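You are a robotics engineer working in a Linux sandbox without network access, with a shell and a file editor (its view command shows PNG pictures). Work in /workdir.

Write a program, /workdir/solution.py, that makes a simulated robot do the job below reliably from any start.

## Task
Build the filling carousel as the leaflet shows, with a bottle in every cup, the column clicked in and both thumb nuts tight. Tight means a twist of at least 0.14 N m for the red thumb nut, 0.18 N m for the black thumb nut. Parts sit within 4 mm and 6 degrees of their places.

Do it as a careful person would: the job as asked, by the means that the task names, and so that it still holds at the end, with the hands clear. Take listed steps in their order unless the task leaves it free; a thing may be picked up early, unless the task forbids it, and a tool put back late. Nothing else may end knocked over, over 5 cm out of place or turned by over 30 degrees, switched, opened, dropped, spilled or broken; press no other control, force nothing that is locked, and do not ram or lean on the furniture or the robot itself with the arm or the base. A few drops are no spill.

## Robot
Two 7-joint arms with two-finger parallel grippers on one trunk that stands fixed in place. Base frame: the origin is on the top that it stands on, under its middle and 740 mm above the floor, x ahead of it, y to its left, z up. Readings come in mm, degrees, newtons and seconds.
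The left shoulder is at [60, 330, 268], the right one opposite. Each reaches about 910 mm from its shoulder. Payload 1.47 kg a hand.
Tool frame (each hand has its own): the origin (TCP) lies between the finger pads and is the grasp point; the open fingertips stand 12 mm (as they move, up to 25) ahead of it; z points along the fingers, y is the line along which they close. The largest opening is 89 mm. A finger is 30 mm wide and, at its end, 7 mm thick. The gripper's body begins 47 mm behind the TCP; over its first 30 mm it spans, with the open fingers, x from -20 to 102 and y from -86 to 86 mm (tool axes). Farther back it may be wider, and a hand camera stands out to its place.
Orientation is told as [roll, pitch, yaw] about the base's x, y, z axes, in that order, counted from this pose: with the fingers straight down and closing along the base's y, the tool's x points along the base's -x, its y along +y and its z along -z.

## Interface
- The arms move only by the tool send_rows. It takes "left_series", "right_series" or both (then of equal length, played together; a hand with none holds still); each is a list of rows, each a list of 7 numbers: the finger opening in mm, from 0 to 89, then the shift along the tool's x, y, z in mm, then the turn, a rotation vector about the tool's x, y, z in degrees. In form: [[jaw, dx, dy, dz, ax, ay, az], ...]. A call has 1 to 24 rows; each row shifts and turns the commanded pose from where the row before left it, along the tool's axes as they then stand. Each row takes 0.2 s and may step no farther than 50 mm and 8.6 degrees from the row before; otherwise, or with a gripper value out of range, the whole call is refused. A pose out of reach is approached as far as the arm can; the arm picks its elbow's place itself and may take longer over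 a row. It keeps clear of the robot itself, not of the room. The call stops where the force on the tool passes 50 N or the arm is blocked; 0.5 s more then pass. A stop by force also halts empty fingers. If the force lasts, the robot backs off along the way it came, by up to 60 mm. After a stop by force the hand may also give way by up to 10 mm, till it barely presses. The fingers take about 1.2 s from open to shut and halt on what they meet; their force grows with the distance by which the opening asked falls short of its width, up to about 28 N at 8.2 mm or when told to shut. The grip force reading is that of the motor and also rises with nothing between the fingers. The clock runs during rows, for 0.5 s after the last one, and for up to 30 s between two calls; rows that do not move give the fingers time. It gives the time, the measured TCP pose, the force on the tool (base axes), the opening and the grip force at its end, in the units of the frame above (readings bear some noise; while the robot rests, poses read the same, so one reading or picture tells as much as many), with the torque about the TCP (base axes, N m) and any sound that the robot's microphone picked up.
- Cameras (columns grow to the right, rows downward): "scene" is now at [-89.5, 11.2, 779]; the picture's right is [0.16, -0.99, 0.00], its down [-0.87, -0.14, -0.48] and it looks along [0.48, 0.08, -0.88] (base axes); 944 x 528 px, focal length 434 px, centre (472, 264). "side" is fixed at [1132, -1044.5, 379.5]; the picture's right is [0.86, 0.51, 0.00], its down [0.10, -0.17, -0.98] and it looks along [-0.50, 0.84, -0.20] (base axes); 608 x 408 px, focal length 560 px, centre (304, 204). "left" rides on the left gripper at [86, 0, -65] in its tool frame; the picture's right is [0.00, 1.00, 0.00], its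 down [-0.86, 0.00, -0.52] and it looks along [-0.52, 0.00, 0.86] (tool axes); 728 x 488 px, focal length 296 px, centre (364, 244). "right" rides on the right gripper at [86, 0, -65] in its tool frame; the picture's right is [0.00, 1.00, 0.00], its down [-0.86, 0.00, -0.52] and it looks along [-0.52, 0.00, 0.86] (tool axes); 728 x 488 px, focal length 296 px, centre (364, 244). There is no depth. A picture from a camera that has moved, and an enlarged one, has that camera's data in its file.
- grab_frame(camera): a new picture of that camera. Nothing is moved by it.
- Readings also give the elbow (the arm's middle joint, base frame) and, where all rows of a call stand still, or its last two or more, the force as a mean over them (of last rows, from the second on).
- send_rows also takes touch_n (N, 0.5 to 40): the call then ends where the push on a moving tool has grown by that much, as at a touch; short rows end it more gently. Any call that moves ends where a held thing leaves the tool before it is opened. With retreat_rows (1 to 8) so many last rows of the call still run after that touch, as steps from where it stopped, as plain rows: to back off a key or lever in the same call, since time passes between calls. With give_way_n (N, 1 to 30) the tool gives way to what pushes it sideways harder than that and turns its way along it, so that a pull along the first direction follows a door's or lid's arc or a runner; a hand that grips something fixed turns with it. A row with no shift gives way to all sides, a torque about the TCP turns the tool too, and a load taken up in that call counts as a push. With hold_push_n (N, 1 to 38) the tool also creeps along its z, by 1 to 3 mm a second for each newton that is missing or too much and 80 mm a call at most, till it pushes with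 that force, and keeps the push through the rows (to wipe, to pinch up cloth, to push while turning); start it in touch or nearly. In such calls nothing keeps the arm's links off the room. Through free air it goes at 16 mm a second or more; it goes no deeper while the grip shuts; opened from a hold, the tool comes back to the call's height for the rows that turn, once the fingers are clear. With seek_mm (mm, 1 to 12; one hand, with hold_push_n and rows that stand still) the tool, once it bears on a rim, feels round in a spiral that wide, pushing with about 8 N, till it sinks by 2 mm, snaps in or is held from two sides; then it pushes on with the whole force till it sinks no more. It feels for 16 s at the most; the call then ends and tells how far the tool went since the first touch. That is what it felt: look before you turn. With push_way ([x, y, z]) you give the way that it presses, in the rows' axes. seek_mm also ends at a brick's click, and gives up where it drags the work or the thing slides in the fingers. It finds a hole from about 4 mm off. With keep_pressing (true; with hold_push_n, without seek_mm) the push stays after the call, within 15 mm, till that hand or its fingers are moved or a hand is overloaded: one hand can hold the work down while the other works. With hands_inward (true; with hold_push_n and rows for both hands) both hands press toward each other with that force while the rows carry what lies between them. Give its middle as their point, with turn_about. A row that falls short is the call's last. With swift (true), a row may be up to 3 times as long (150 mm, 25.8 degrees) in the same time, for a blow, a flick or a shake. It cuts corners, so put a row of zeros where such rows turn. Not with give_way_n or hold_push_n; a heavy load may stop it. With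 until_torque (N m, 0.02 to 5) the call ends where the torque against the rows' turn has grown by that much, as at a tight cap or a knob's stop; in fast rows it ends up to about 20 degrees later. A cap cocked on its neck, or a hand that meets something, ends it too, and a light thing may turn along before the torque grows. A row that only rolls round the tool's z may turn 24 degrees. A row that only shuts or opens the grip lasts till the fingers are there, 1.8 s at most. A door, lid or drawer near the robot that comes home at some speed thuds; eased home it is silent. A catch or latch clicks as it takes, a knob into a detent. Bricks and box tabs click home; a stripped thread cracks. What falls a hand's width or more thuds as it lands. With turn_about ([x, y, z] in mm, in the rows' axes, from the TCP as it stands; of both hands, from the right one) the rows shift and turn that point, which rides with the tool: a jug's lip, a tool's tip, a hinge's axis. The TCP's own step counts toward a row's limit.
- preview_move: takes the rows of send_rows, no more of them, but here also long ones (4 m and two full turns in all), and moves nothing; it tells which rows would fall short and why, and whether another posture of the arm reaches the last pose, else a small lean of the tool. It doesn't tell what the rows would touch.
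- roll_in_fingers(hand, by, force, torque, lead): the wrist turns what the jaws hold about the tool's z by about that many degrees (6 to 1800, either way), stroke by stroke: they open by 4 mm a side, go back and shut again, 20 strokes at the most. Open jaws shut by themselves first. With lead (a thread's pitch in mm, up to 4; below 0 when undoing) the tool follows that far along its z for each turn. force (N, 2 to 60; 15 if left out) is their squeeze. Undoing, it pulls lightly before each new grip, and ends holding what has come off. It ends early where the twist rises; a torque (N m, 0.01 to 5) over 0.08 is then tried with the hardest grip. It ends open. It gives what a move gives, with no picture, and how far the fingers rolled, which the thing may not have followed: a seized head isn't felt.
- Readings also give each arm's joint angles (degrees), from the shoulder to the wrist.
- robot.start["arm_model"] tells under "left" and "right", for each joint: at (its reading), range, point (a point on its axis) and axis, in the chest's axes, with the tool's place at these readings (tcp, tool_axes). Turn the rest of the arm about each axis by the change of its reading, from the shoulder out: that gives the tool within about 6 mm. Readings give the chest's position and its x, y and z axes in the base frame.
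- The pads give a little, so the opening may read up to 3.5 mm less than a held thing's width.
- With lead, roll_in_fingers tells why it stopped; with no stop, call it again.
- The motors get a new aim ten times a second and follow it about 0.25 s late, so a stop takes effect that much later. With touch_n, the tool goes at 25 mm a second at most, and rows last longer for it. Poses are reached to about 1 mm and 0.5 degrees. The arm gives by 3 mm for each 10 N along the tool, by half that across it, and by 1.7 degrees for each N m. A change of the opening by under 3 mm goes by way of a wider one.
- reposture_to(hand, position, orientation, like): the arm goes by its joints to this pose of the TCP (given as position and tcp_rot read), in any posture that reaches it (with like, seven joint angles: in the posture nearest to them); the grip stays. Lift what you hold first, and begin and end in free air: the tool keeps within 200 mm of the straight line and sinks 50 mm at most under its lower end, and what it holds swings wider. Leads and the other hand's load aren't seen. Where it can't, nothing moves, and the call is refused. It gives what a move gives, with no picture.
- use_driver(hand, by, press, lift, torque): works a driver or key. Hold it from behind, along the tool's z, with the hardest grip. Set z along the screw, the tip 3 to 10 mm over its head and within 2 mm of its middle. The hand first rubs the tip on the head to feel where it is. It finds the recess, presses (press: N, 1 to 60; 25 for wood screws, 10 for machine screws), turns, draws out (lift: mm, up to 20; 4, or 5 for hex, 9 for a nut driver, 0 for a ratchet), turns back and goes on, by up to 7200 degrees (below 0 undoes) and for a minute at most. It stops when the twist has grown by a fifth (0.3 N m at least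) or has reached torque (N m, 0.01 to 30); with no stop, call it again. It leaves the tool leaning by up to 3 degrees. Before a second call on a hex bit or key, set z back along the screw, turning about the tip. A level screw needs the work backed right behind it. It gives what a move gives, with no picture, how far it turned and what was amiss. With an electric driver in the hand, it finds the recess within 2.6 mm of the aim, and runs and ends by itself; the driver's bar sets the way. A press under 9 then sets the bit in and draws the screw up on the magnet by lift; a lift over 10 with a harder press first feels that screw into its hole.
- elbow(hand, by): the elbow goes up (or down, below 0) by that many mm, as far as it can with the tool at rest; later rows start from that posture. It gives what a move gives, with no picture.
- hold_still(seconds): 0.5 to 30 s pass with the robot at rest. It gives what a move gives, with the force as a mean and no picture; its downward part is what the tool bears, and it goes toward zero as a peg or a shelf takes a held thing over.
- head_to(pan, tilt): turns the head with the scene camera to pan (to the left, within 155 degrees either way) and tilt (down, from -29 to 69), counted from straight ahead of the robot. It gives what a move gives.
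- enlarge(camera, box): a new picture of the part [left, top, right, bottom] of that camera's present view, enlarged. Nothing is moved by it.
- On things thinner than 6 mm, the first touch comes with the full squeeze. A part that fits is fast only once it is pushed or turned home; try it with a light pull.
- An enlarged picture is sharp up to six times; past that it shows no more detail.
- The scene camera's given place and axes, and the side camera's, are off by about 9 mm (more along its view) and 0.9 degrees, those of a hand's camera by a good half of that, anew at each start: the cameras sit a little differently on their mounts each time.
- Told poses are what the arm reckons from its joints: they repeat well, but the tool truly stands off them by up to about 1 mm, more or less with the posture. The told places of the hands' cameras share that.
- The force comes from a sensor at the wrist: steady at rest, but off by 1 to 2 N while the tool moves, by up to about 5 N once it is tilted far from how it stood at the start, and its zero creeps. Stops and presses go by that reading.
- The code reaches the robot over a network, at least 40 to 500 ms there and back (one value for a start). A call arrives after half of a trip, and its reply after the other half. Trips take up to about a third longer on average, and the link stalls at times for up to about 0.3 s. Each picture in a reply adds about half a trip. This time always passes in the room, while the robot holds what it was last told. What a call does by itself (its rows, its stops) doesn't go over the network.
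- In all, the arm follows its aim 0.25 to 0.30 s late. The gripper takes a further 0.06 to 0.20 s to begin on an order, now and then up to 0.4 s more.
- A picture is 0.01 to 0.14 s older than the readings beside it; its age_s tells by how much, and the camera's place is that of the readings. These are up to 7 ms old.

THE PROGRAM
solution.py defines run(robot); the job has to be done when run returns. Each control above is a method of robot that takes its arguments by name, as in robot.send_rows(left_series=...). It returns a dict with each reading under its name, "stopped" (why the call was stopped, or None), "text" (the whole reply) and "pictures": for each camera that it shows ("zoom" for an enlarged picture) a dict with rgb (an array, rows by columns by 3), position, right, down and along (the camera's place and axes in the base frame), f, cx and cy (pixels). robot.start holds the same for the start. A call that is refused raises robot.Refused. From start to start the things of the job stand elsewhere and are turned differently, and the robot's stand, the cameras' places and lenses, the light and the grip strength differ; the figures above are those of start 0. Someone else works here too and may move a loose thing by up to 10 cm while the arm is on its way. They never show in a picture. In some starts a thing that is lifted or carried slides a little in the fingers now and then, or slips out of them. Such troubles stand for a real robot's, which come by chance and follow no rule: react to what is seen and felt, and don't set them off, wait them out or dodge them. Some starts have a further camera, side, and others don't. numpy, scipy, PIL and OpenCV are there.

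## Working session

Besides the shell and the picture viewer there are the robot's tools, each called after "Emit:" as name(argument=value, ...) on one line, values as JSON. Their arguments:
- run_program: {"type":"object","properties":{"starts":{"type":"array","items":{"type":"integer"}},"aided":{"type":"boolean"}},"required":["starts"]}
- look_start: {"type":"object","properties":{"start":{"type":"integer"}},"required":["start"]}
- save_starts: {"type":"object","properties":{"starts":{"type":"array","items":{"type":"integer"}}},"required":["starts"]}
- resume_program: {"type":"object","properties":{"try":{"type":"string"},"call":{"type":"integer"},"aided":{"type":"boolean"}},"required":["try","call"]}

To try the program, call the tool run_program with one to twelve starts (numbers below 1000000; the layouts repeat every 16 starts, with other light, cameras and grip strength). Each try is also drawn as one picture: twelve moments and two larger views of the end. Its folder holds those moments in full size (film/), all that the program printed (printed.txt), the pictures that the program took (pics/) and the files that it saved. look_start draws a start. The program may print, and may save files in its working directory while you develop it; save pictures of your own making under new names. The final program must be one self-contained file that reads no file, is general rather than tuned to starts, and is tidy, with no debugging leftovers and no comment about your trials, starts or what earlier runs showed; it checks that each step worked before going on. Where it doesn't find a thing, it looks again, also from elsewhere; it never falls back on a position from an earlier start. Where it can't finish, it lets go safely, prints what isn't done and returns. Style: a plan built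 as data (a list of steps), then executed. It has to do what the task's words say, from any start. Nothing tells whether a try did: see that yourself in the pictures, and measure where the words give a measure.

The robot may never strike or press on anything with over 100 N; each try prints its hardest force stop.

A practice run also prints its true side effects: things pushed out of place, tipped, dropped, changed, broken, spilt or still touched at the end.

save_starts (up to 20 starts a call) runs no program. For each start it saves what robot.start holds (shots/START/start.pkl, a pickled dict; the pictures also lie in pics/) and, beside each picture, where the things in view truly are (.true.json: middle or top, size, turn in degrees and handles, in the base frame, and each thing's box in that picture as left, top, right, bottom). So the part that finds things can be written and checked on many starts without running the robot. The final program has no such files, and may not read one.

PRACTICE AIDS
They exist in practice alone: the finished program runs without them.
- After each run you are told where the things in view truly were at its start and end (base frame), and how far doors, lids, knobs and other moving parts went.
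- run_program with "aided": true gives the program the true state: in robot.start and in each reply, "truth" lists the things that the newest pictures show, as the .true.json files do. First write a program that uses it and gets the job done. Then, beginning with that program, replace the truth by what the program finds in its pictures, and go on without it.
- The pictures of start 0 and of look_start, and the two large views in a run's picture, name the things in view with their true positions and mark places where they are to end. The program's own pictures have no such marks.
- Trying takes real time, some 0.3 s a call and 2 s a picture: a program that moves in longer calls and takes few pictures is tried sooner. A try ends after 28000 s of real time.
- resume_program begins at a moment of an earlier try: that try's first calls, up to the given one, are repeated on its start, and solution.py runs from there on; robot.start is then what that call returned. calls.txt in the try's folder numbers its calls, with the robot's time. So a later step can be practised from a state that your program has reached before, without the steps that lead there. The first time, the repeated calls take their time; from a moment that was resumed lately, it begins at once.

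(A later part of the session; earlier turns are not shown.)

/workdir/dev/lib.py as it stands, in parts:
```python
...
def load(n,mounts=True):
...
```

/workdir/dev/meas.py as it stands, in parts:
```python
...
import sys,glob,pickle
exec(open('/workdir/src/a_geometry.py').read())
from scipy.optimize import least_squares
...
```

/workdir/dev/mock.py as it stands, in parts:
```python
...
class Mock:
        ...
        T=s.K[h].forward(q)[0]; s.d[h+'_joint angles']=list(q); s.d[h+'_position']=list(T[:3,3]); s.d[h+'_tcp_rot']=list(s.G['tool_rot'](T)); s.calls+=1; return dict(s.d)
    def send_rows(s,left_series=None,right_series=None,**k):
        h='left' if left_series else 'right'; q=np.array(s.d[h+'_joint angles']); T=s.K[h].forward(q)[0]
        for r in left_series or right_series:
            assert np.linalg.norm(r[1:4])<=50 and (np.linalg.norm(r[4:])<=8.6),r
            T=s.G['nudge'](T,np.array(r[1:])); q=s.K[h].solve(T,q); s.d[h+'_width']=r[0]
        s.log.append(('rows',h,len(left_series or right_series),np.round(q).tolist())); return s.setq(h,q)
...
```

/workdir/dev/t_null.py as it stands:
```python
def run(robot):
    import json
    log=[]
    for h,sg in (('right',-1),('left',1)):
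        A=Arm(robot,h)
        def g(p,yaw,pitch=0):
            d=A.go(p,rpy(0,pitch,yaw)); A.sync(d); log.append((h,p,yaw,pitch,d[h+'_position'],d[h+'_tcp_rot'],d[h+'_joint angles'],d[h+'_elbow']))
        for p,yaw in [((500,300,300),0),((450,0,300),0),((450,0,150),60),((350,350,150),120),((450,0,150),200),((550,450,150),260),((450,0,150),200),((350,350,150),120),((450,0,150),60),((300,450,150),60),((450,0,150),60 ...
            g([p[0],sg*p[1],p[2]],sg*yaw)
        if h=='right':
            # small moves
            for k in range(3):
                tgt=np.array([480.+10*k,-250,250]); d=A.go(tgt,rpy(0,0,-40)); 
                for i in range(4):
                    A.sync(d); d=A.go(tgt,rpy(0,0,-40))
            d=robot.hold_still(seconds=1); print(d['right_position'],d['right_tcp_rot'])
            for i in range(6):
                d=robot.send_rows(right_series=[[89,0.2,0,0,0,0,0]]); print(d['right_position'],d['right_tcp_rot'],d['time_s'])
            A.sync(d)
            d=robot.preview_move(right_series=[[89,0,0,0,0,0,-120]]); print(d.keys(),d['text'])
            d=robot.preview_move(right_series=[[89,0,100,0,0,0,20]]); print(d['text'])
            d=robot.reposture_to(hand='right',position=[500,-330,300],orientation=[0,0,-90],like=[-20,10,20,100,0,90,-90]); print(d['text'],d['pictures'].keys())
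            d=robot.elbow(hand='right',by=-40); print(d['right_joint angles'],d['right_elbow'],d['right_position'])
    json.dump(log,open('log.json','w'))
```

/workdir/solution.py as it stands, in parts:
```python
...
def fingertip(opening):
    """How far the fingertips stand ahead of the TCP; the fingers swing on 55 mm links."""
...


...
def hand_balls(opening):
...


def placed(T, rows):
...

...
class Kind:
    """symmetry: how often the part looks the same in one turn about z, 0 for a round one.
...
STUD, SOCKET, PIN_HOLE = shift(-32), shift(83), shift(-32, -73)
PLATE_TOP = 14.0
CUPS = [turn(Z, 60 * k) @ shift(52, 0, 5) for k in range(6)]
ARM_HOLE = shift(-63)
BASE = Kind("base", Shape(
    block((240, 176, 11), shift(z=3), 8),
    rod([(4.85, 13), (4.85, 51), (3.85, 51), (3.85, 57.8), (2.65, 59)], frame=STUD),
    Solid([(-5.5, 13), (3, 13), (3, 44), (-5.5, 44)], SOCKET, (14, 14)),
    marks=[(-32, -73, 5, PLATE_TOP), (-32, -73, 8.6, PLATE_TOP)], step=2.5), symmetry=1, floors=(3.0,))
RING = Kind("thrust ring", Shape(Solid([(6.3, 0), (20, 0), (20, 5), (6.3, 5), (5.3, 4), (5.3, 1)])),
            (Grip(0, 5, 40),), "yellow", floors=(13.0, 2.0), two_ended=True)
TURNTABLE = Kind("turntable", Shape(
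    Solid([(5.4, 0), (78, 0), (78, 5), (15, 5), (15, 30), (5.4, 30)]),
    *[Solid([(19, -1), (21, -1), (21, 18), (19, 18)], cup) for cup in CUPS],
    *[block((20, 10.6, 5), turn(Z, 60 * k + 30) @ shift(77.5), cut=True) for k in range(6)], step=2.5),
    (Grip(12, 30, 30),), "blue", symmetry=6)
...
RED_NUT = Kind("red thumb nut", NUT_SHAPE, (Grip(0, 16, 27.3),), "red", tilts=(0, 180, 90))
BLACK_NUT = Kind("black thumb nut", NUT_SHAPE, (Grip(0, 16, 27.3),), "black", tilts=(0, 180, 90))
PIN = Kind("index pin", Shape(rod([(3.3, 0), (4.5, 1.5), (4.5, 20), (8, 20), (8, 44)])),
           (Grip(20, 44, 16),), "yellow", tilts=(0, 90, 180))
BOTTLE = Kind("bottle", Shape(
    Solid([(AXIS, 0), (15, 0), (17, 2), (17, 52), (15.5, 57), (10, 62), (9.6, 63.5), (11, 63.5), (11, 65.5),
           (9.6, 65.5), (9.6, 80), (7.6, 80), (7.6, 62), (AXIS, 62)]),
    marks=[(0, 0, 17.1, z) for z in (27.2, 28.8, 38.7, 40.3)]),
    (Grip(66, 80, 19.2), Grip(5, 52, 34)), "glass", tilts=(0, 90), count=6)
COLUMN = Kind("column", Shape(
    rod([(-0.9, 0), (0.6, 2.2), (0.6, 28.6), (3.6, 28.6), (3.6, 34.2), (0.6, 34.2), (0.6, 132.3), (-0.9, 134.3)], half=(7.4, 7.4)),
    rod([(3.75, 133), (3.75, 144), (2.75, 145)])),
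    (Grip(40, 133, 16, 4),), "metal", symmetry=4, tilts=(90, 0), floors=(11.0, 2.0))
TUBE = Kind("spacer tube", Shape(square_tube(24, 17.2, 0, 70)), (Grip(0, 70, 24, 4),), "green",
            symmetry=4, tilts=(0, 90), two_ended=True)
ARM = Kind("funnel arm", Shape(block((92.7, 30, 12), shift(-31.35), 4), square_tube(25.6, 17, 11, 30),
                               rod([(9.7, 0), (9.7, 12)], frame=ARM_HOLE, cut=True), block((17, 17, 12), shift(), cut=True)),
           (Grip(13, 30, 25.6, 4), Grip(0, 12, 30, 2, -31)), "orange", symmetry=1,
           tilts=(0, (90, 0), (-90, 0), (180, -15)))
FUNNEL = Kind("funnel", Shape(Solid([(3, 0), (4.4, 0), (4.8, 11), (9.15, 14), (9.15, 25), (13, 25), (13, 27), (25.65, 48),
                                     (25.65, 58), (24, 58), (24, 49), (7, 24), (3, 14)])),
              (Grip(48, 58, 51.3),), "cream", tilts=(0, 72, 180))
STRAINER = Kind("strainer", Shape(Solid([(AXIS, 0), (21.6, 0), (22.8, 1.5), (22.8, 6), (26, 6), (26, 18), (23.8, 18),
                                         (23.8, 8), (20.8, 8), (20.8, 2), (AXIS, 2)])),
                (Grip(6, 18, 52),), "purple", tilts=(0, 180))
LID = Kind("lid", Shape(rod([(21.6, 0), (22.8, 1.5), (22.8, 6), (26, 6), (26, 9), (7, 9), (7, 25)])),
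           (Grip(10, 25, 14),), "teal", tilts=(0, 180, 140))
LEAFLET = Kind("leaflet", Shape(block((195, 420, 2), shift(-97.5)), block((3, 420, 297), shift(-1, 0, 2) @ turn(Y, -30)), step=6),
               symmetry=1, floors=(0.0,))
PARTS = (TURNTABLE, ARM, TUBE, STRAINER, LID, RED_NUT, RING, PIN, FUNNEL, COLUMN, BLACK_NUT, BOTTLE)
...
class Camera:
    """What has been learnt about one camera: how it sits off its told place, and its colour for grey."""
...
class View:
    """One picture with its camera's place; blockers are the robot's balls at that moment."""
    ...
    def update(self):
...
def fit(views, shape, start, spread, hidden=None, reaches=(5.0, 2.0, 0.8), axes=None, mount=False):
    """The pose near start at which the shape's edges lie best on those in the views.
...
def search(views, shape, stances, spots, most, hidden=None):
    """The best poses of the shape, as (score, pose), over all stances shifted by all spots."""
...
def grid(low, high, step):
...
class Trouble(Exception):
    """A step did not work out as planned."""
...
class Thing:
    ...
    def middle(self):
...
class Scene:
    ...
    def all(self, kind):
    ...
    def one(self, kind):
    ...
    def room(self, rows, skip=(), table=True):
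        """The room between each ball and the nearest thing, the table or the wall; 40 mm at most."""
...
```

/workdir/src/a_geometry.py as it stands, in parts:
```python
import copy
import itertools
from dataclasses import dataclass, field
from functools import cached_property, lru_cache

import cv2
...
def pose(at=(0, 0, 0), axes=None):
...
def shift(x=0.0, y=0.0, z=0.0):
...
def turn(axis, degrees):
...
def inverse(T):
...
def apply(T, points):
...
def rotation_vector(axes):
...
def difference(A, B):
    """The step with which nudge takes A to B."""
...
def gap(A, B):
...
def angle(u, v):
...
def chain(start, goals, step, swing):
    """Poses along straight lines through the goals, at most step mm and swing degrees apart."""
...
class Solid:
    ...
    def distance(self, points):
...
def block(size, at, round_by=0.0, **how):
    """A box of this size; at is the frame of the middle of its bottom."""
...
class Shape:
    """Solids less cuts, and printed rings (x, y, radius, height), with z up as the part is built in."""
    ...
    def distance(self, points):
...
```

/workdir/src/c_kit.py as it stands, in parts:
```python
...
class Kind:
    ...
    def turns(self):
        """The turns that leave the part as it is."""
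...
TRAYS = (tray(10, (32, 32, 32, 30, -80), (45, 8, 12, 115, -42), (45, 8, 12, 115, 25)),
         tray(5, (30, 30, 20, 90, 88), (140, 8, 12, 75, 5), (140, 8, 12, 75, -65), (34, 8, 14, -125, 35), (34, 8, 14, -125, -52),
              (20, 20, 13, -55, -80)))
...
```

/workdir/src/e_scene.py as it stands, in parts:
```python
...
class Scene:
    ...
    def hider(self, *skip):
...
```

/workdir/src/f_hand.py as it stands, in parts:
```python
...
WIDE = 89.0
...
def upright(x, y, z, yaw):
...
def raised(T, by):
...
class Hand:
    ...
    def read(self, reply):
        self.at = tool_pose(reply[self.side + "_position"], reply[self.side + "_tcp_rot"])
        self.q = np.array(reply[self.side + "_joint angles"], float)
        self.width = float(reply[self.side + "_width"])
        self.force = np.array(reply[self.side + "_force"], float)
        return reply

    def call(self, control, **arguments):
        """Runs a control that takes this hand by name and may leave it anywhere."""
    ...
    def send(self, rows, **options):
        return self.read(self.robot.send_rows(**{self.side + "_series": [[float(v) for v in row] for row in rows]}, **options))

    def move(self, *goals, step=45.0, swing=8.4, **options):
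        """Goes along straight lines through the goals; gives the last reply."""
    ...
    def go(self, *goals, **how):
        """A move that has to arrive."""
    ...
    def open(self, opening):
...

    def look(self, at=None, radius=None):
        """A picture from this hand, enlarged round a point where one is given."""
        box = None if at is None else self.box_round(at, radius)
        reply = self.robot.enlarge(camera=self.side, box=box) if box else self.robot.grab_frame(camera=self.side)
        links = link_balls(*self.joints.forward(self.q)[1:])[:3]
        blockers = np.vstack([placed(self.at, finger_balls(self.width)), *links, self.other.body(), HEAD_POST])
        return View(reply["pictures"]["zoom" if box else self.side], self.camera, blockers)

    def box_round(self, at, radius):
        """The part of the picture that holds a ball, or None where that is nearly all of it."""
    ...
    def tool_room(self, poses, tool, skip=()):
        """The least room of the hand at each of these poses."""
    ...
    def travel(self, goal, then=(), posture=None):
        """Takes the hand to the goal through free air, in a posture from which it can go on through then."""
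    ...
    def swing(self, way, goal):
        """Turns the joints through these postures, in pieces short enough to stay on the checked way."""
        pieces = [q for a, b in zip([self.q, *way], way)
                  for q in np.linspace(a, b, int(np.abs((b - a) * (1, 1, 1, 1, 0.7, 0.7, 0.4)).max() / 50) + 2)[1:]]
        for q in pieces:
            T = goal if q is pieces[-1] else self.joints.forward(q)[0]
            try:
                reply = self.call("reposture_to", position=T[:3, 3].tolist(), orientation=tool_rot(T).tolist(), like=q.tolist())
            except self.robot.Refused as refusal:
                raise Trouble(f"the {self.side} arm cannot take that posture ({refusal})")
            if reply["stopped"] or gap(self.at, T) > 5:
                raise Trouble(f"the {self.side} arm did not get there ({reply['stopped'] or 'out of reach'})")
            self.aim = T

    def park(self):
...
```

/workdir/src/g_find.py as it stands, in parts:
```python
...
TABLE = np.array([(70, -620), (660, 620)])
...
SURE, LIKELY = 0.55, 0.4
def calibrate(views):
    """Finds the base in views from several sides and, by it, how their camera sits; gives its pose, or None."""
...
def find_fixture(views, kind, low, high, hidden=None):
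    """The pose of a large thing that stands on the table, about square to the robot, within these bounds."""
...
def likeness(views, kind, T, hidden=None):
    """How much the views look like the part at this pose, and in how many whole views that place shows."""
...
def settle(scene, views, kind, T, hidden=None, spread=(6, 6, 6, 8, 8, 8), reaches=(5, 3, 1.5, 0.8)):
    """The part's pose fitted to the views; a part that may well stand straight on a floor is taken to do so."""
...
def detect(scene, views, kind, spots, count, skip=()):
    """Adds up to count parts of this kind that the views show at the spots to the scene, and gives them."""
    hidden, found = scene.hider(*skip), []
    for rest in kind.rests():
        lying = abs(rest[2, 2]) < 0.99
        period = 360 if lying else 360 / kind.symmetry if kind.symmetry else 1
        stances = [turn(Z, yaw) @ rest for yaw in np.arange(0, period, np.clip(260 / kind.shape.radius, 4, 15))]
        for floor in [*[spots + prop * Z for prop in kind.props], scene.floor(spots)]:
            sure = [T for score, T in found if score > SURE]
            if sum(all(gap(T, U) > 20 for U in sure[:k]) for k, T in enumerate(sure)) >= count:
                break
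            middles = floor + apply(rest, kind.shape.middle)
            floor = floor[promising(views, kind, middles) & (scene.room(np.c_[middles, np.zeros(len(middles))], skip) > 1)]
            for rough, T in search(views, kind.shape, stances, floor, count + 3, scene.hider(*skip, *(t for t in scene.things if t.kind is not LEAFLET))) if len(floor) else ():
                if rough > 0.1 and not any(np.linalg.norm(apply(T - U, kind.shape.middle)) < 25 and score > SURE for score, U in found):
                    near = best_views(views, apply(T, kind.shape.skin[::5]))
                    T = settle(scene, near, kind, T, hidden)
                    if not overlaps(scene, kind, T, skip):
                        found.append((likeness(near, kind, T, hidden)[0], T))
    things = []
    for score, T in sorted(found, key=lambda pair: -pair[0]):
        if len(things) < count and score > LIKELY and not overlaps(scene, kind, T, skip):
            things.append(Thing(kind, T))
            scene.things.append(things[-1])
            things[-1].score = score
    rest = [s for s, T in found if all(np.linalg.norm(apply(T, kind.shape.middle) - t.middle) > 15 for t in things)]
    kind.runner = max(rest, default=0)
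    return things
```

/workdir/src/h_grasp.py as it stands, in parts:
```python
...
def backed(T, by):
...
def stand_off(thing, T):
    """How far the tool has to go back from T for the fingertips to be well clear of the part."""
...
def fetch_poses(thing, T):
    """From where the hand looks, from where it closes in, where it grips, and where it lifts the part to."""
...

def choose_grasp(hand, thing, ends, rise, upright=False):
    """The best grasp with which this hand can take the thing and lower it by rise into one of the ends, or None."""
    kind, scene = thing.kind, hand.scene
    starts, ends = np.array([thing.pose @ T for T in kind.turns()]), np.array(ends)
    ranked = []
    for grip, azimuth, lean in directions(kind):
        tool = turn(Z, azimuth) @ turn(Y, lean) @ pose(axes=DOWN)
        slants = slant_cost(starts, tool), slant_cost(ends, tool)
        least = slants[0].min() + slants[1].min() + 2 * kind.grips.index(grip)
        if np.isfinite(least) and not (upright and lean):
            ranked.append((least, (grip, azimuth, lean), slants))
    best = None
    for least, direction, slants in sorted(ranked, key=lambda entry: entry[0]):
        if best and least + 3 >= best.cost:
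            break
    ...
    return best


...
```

```bash
cd /workdir && python3 - <<'E'
p='src/f_hand.py'; s=open(p).read()
s=s.replace('''    def look(self, at=None, radius=None):
        """A picture from this hand, enlarged round a point where one is given."""
        box = None if at is None else self.box_round(at, radius)
''','''    def look(self, box=None):
        """A picture from this hand, or of the part of its view that the box holds."""
        if self.load:
            self.load.pose = self.at @ self.hold
''')
open(p,'w').write(s)
p='src/g_find.py'; s=open(p).read()
s=s.replace('''            things[-1].score = score
    rest = [s for s, T in found if all(np.linalg.norm(apply(T, kind.shape.middle) - t.middle) > 15 for t in things)]
    kind.runner = max(rest, default=0)
''','')
s+='''

# ---------------------------------------------------------------- looking round

# standpoints of the left hand as (x, y, z, yaw); the right hand's are their mirror images
SIDE_VIEWS = [(440, 330, 300, 0), (400, 280, 300, 90), (520, 380, 300, 180), (330, 400, 300, 180), (330, 450, 300, 270)]
BASE_VIEWS = [(440, 0, 190, 270), (440, 0, 240, 180), (440, 0, 190, 90), (440, 0, 240, 0)]
UNSEEN = Kind("things not yet seen", Shape(block((600, 1200, 100), shift(400)), step=40))


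def tour(hand, standpoints, far=False):
    """Views from those of the standpoints that the hand can reach; with far, also enlarged ones of the distance."""
    height, width = hand.robot.start["pictures"][hand.side]["rgb"].shape[:2]
    views = []
    for x, y, z, yaw in standpoints:
        with suppress(Trouble):
            hand.travel(upright(x, y * hand.sign, z, yaw * hand.sign))
            views.append(hand.look())
            if far:
                views.append(hand.look([int(0.206 * width), 0, int(0.794 * width), int(0.588 * height)]))
    return views


def find_leaflet(robot):
    view = View(robot.start["pictures"]["scene"], Camera("scene"))
    found = search([view], LEAFLET.shape, [turn(Z, yaw) for yaw in np.arange(-6, 6.1, 1.5)], grid((200, -170), (330, 170), 4), 1)
    if not found:
        raise Trouble("the leaflet's stand is not in sight")
    return fit([view], LEAFLET.shape, found[0][1], (20, 20, 0.5, 0.3, 0.3, 5), reaches=(10, 5, 3))


def survey(scene, hands):
    """Looks over the table with both hands and enters all that stands there in the scene."""
    leaflet, unseen = Thing(LEAFLET, find_leaflet(hands[0].robot)), Thing(UNSEEN, np.eye(4))
    scene.things += [leaflet, unseen]
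    for hand in hands:
        hand.go(raised(hand.at, max(300 - hand.at[2, 3], 5)))
    sides, views = [], []
    for hand in hands:
        hand.other.park()
        sides.append(tour(hand, SIDE_VIEWS, far=True))
        round_base = tour(hand, BASE_VIEWS)
        base = calibrate(round_base)
        if base is None:
            raise Trouble("the base was not found")
        views += sides[-1] + round_base
    for view in views:
        view.update()
    scene.things.remove(unseen)
    scene.things.append(Thing(BASE, base, built=True))
    leaflet.pose = fit(views, LEAFLET.shape, leaflet.pose, (15, 15, 0, 0, 0, 3), reaches=(12, 6, 3))
    for kind, hand, side in zip(TRAYS, hands, sides):
        near, far = sorted((130 * hand.sign, 450 * hand.sign))
        scene.things.append(Thing(kind, find_fixture(side[::2], kind, (370, near), (500, far), scene.hider())))
    rails = apply(scene.one(TRAYS[1]).pose, grid((-140, -20), (-110, 20), 3))
    for kind in PARTS:
        if not (kind is COLUMN and detect(scene, views, kind, rails, 1)):
            detect(scene, views, kind, grid(*TABLE, 3), kind.count)
'''
open(p,'w').write(s)
p='src/a_geometry.py'; s=open(p).read()
s=s.replace("import itertools\nfrom dataclasses import dataclass, field\n","import itertools\nfrom contextlib import suppress\nfrom dataclasses import dataclass\n")
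open(p,'w').write(s)
E
cat > src/i_work.py <<'E'


# ---------------------------------------------------------------- taking and setting parts

class Lost(Trouble):
    """A part is not where it was thought to be."""


@dataclass(eq=False)
class Step:
    """seat: the part's pose on the thing that takes it. rise: how far above the seat it is still free.
    drop: how far above the seat it may be let go. twist: the torque for a nut. push: the force for a click."""
    kind: Kind
    onto: Kind
    seat: np.ndarray
    rise: float
    drop: float = 0.0
    twist: float = 0.0
    push: float = 0.0


def close_look(hand, thing, T=None):
    shape = thing.kind.shape
    return hand.look(hand.box_round(apply(thing.pose if T is None else T, shape.middle), shape.radius + 8))


def track(scene, thing, views):
    """Refits a loose part to views that were just taken."""
    hidden = scene.hider(thing)
    T = settle(scene, views, thing.kind, thing.pose, hidden, spread=(4, 4, 2, 2, 2, 4), reaches=(6, 3, 1.5, 0.8))
    score, seen = likeness(views[-1:], thing.kind, T, hidden)
    if score < LIKELY and seen > 0.3:
        raise Lost(f"the {thing.kind.name} is not where it was")
    thing.pose = T


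def pick(hand, thing, grasp):
    scene, width = hand.scene, grasp.grip.width
    poses = fetch_poses(thing, thing.pose @ grasp.tool)
    plays = [play for play in (10, 7, 5) if width + 2 * play <= WIDE and opens_freely(hand, thing, poses[1:3], width + 2 * play)]
    hand.open(width + 2 * max(plays, default=PLAY))
    hand.travel(poses[0], poses[1:], grasp.posture)
    views = [close_look(hand, thing)]
    track(scene, thing, views)
    hand.go(fetch_poses(thing, thing.pose @ grasp.tool)[1])
    views.append(close_look(hand, thing))
    track(scene, thing, views)
    near, T, up = fetch_poses(thing, thing.pose @ grasp.tool)[1:]
    hand.go(near)
    if hand.move(T, touch_n=7)["stopped"] and gap(hand.at, T) > 2:
        hand.move(near)
        raise Lost(f"the fingers met something on the way to the {thing.kind.name}")
    hand.open(width - 12)
    if not -3.6 < hand.width - width < 2.5:
        hand.open(width + 2 * max(plays, default=PLAY))
        hand.move(near)
        raise Lost(f"the fingers did not get the {thing.kind.name}")
    hand.load, hand.hold = thing, inverse(grasp.tool)
    hand.go(up, step=20)


def opens_freely(hand, thing, poses, opening):
    rows = np.vstack([placed(T, hand_balls(round(opening))) for T in chain(poses[0], poses[1:], 6, 8)])
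    return hand.scene.room(rows, [thing]).min() > min(2.5, hand.tool_room(poses[-1:], hand_balls(round(opening - 20 + 2 * PLAY)), [thing])[0] - 0.3) \
        and (thing.kind.shape.distance(apply(inverse(thing.pose), rows[:, :3])) - rows[:, 3]).min() > 1


def check_hold(hand):
    """Measures how the part sits in the fingers."""
    thing, hidden = hand.load, hand.scene.hider(hand.load)
    view = close_look(hand, thing, hand.at @ hand.hold)
    spin = 3 if thing.kind is TURNTABLE else 0.2
    T = fit([view], thing.kind.shape, thing.pose, (2, 0.2, 2, 0.3, 2, spin), hidden, (5, 2.5, 1.2, 0.6), hand.at @ shift(z=15))
    hand.hold = inverse(hand.at) @ T
    thing.pose = T


def check_base(hand, onto):
    """Measures the base, with all that is built on it, and the part that is to take the next one."""
    scene = hand.scene
    base, view = scene.one(BASE), hand.look()
    T = fit([view], BASE.shape, base.pose, (3, 3, 0, 0, 0, 1), scene.hider(base), (5, 2.5, 1.2))
    moved = T @ inverse(base.pose)
    for thing in scene.things:
        if thing.built:
            thing.pose = moved @ thing.pose
    if onto is not base:
        onto.pose = fit([close_look(hand, onto)], onto.kind.shape, onto.pose, (1, 1, 0.2, 0.2, 0.2, 2), scene.hider(onto), (3, 1.5, 0.7))


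def place(hand, step, grasp):
    scene, thing, onto = hand.scene, hand.load, hand.scene.one(step.onto)
    seat = inverse(onto.pose) @ grasp.end

    def tool(above):
        return raised(onto.pose @ seat, above) @ inverse(hand.hold)

    hand.travel(tool(step.rise + 25), [tool(0), backed(tool(0), 60)])
    check_hold(hand)
    check_base(hand, onto)
    hand.go(tool(step.rise + 4), step=20)
    hand.move(tool(-step.drop - 3), touch_n=6)
    short = hand.at[2, 3] - tool(0)[2, 3]
    print("short", round(short, 1))
    if step.twist:
        hand.call("roll_in_fingers", by=1800, force=15, torque=step.twist, lead=1.25)
    elif step.push or short > 3:
        hand.send([[hand.jaw, 0, 0, 0, 0, 0, 0]] * 6, hold_push_n=step.push or 10, seek_mm=4, push_way=(-Z @ hand.at[:3, :3]).tolist())
        hand.aim = hand.at
        print("short", round(hand.at[2, 3] - tool(0)[2, 3], 1))
    thing.pose = raised(onto.pose @ seat, -step.drop)
    thing.built, hand.load = True, None
    hand.open(grasp.grip.width + 2 * PLAY)
    hand.go(backed(hand.at, stand_off(thing, hand.at) + 20), step=20)
    view = close_look(hand, thing)
    T = fit([view], thing.kind.shape, thing.pose, (1, 1, 3, 2, 2, 3), scene.hider(thing), (5, 2.5, 1.2, 0.6))
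    print("seated", np.round(difference(thing.pose, T), 1), np.round(likeness([view], thing.kind, T, scene.hider(thing)), 2))


def fit_part(scene, hands, step):
    thing = max((thing for thing in scene.all(step.kind) if not thing.built), key=lambda thing: thing.middle[0])
    seat = raised(scene.one(step.onto).pose @ step.seat, step.drop)
    ends = [seat @ T for T in step.kind.turns() if T[2, 2] > 0]
    for hand in sorted(hands, key=lambda hand: -hand.sign * thing.middle[1]):
        hand.other.park()
        grasp = choose_grasp(hand, thing, ends, step.rise, upright=bool(step.twist))
        if grasp:
            pick(hand, thing, grasp)
            return place(hand, step, grasp)
    raise Trouble("no grasp")
E
cat > src/j_plan.py <<'E'


# ---------------------------------------------------------------- the plan

PLAN = [
    Step(RING, BASE, STUD @ shift(z=PLATE_TOP), rise=45, drop=2),
    Step(TURNTABLE, BASE, STUD @ shift(z=19), rise=41),
    Step(RED_NUT, BASE, STUD @ shift(z=50), rise=10, twist=0.21),
    Step(PIN, BASE, PIN_HOLE @ shift(z=1.5), rise=24),
    *[Step(BOTTLE, TURNTABLE, cup, rise=19) for cup in CUPS],
    Step(COLUMN, BASE, SOCKET @ shift(z=15.4), rise=30, push=25),
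    Step(TUBE, COLUMN, shift(z=34.2), rise=112),
    Step(ARM, BASE, SOCKET @ shift(z=119.5), rise=42),
    Step(BLACK_NUT, COLUMN, shift(z=134.3), rise=12, twist=0.26),
    Step(FUNNEL, ARM, ARM_HOLE @ shift(z=-13), rise=26),
    Step(STRAINER, FUNNEL, shift(z=52), rise=7),
    Step(LID, STRAINER, shift(z=12), rise=7),
]


def run(robot):
    scene = Scene()
    left, right = hands = Hand(robot, "left", scene), Hand(robot, "right", scene)
    left.other, right.other = right, left
    survey(scene, hands)
    for step in PLAN:
        fit_part(scene, hands, step)
    for hand in hands:
        hand.park()
E
cat > dev/t_log.py <<'E'


# ======== dev logging (not part of the solution)
import pickle as _pk, time as _tm, builtins as _bi, os as _os
_LOG = open('log.txt', 'w', buffering=1); _N = [0, 0.0]
np.set_printoptions(precision=1, suppress=True, linewidth=200)
def print(*a): _bi.print(f'[{_N[0]} {_N[1]:.0f}s]', *a, file=_LOG)
class _Robot:
    def __init__(s, r): s.r = r; s.start = r.start; s.Refused = r.Refused; s.truth = r.start.get('truth')
    def __getattr__(s, name):
        f = getattr(s.r, name)
        def g(**k):
            try: rep = f(**k)
            except s.Refused as e:
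                print('REFUSED', name, e); raise
            _N[0] += 1; _N[1] = rep.get('time_s', _N[1])
            if rep.get('truth'): s.truth = rep['truth']
            h = k.get('hand') or ('left' if 'left_series' in k else 'right')
            opt = {a: (np.round(b, 2).tolist() if a == 'push_way' else b) for a, b in k.items() if not a.endswith('series') and a not in ('hand', 'position', 'orientation', 'like', 'box', 'camera')}
            words = [l for l in rep.get('text', '').split('\n') if l and not any(l.startswith(w) for w in ('left_', 'right_', 'time_s', 'chest', 'head pan', 'truth'))]
            if name in ('send_rows', 'roll_in_fingers', 'reposture_to', 'hold_still') and (opt or rep['stopped'] or any('sound' in w or 'heard' in w for w in words)):
                print('  ', name, h[0], opt, '|', ' / '.join(words)[:420], '| F', np.array(rep[h + '_force']), 'M', rep[h + '_moment'], 'w', rep[h + '_width'], 'at', np.array(rep[h + '_position']))
            return rep
        return g
def _wrap(name, before=None, after=None):
    f = globals()[name]
    def g(*a, **k):
        st = before(*a, **k) if before else None; t0 = _tm.process_time()
        try: r = f(*a, **k)
        except Trouble as e:
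            print(name, 'TROUBLE', type(e).__name__, e); raise
        if after: after(st, r, _tm.process_time() - t0, *a, **k)
        return r
    globals()[name] = g
_S = {}
_look = Hand.look
def _look2(self, box=None):
    v = _look(self, box); v.n = _N[0]; _S['hands'] = (self, self.other) if self.sign > 0 else (self.other, self)
    _os.makedirs('views', exist_ok=True)
    cv2.imwrite(f'views/{_N[0]}.png', v.rgb[..., ::-1], [cv2.IMWRITE_PNG_COMPRESSION, 1])
    _pk.dump(dict(side=self.side, told=v.told, f=v.f, centre=v.centre, blockers=v.blockers, mount=self.camera.mount, white=self.camera.white, at=self.at, width=self.width, q=self.q,
                  things=_things(self.scene), load=self.scene.things.index(self.load) if self.load else None, truth=self.robot.truth), open(f'views/{_N[0]}.pkl', 'wb'))
    return v
Hand.look = _look2
def _things(scene): return [(TRAYS.index(t.kind) if t.kind in TRAYS else t.kind.name, t.pose, t.built) for t in scene.things]
def _d(A, B, kind):
    return np.r_[apply(B, kind.shape.middle) - apply(A, kind.shape.middle), rotation_vector(B[:3, :3] @ A[:3, :3].T)]
_wrap('survey', None, lambda st, r, t, scene, hands: print('survey', f'{t:.0f}cpu', [k.name for k in PARTS if len(scene.all(k)) < k.count], [h.camera.mount for h in hands]))
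_wrap('choose_grasp', None, lambda st, g, t, hand, thing, *a, **k: print('==', thing.kind.name, thing.middle.round(), f't{angle(thing.pose[:3,2],Z):.0f}', hand.side, g and f'cost {g.cost:.1f} w{g.grip.width} slant {angle((thing.pose@g.tool)[:3,2],-Z):.0f}/{angle((g.end@g.tool)[:3,2],-Z):.0f} tip {apply(g.tool,fingertip(g.grip.width)*Z)}', f'{t:.0f}cpu'))
_wrap('track', lambda scene, thing, views: thing.pose, lambda st, r, t, scene, thing, views: print('  track', _d(st, thing.pose, thing.kind), '%.2f %.2f' % likeness(views[-1:], thing.kind, thing.pose, scene.hider(thing))))
_wrap('check_hold', lambda hand, *a: hand.hold, lambda st, r, t, hand, *a: print('  hold', _d(st, hand.hold, hand.load.kind), 'w', hand.width))
_wrap('check_base', lambda hand, onto: (hand.scene.one(BASE).pose, onto.pose), lambda st, r, t, hand, onto: print('  base', _d(st[0], hand.scene.one(BASE).pose, BASE)[[0, 1, 5]], 'onto', _d(st[1], onto.pose, onto.kind)))
_run = run
def run(robot):
    t0 = _tm.time()
    try: _run(_Robot(robot))
    except Exception:
        import traceback; print(traceback.format_exc()); _bi.print('CRASH', traceback.format_exc()[-300:])
    import resource
    _bi.print('calls', _N[0], 'sim', round(_N[1]), 'cpu', round(_tm.process_time()), 'real', round(_tm.time() - t0), 'MB', resource.getrusage(0).ru_maxrss // 1000)
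E
cat > dev/build.sh <<'E'
#!/bin/bash
cd /workdir; cat src/*.py "$@" > solution.py; python3 -m py_compile solution.py && echo built
E
chmod +x dev/build.sh; dev/build.sh dev/t_log.py
```

```text
built
```

Emit:
run_program(starts=[3])

```text
start 3: the program ran to its end; ended at 700 s after 398 calls; force stops 0; side effects: none; picture: runs/013_start3/film.png
truly, at the start (base frame, mm): carousel base middle [415.0, 38.0, 30.0], turned 90.0 degrees; thrust ring middle [370.0, -327.0, 16.0], turned 90.0 degrees; turntable middle [510.0, -357.0, 27.0], turned -86.0 degrees; index pin middle [393.0, -401.0, 22.0], turned -11.0 degrees; ruled bottle middle [350.0, 542.0, 40.0], turned 43.0 degrees; ruled bottle middle [346.0, 374.0, 44.0], turned -20.0 degrees; ruled bottle middle [177.0, 335.0, 40.0], turned -92.0 degrees; ruled bottle middle [332.0, 251.0, 44.0], turned 133.0 degrees; ruled bottle middle [196.0, 277.0, 40.0], turned 175.0 degrees; ruled bottle middle [568.0, 117.0, 40.0], turned -122.0 degrees; spacer tube middle [585.0, -45.0, 35.0], turned -139.0 degrees; funnel arm middle [549.0, 448.0, 26.0], turned 149.0 degrees; collar funnel middle [455.0, 243.0, 35.0], turned 90.0 degrees; strainer middle [532.0, 317.0, 13.0], turned -13.0 degrees; dust lid middle [439.0, 504.0, 13.0], turned -75.0 degrees; square column middle [300.0, -247.0, 22.0], turned 70.0 degrees
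truly, at the end (base frame, mm): carousel base middle [415.0, 38.0, 30.0], turned 90.0 degrees; thrust ring middle [414.0, 6.0, 17.0], turned 92.0 degrees; turntable middle [415.0, 6.0, 34.0], turned -89.0 degrees; index pin middle [488.0, 7.0, 26.0], turned -78.0 degrees; ruled bottle middle [414.0, 57.0, 63.0], turned 63.0 degrees; ruled bottle middle [370.0, 31.0, 63.0], turned -10.0 degrees; ruled bottle middle [461.0, -18.0, 63.0], turned -139.0 degrees; ruled bottle middle [371.0, -21.0, 63.0], turned 113.0 degrees; ruled bottle middle [416.0, -46.0, 63.0], turned 84.0 degrees; ruled bottle middle [459.0, 33.0, 63.0], turned -123.0 degrees; spacer tube middle [415.0, 121.0, 85.0], turned -179.0 degrees; funnel arm middle [415.0, 89.0, 134.0], turned 90.0 degrees; collar funnel middle [415.0, 58.0, 133.0], turned 68.0 degrees; strainer middle [416.0, 56.0, 165.0], turned -11.0 degrees; dust lid middle [416.0, 56.0, 181.0], turned -72.0 degrees; square column middle [414.0, 121.0, 87.0], turned 0.0 degrees
calls 398 sim 700 cpu 50 real 664 MB 657
```

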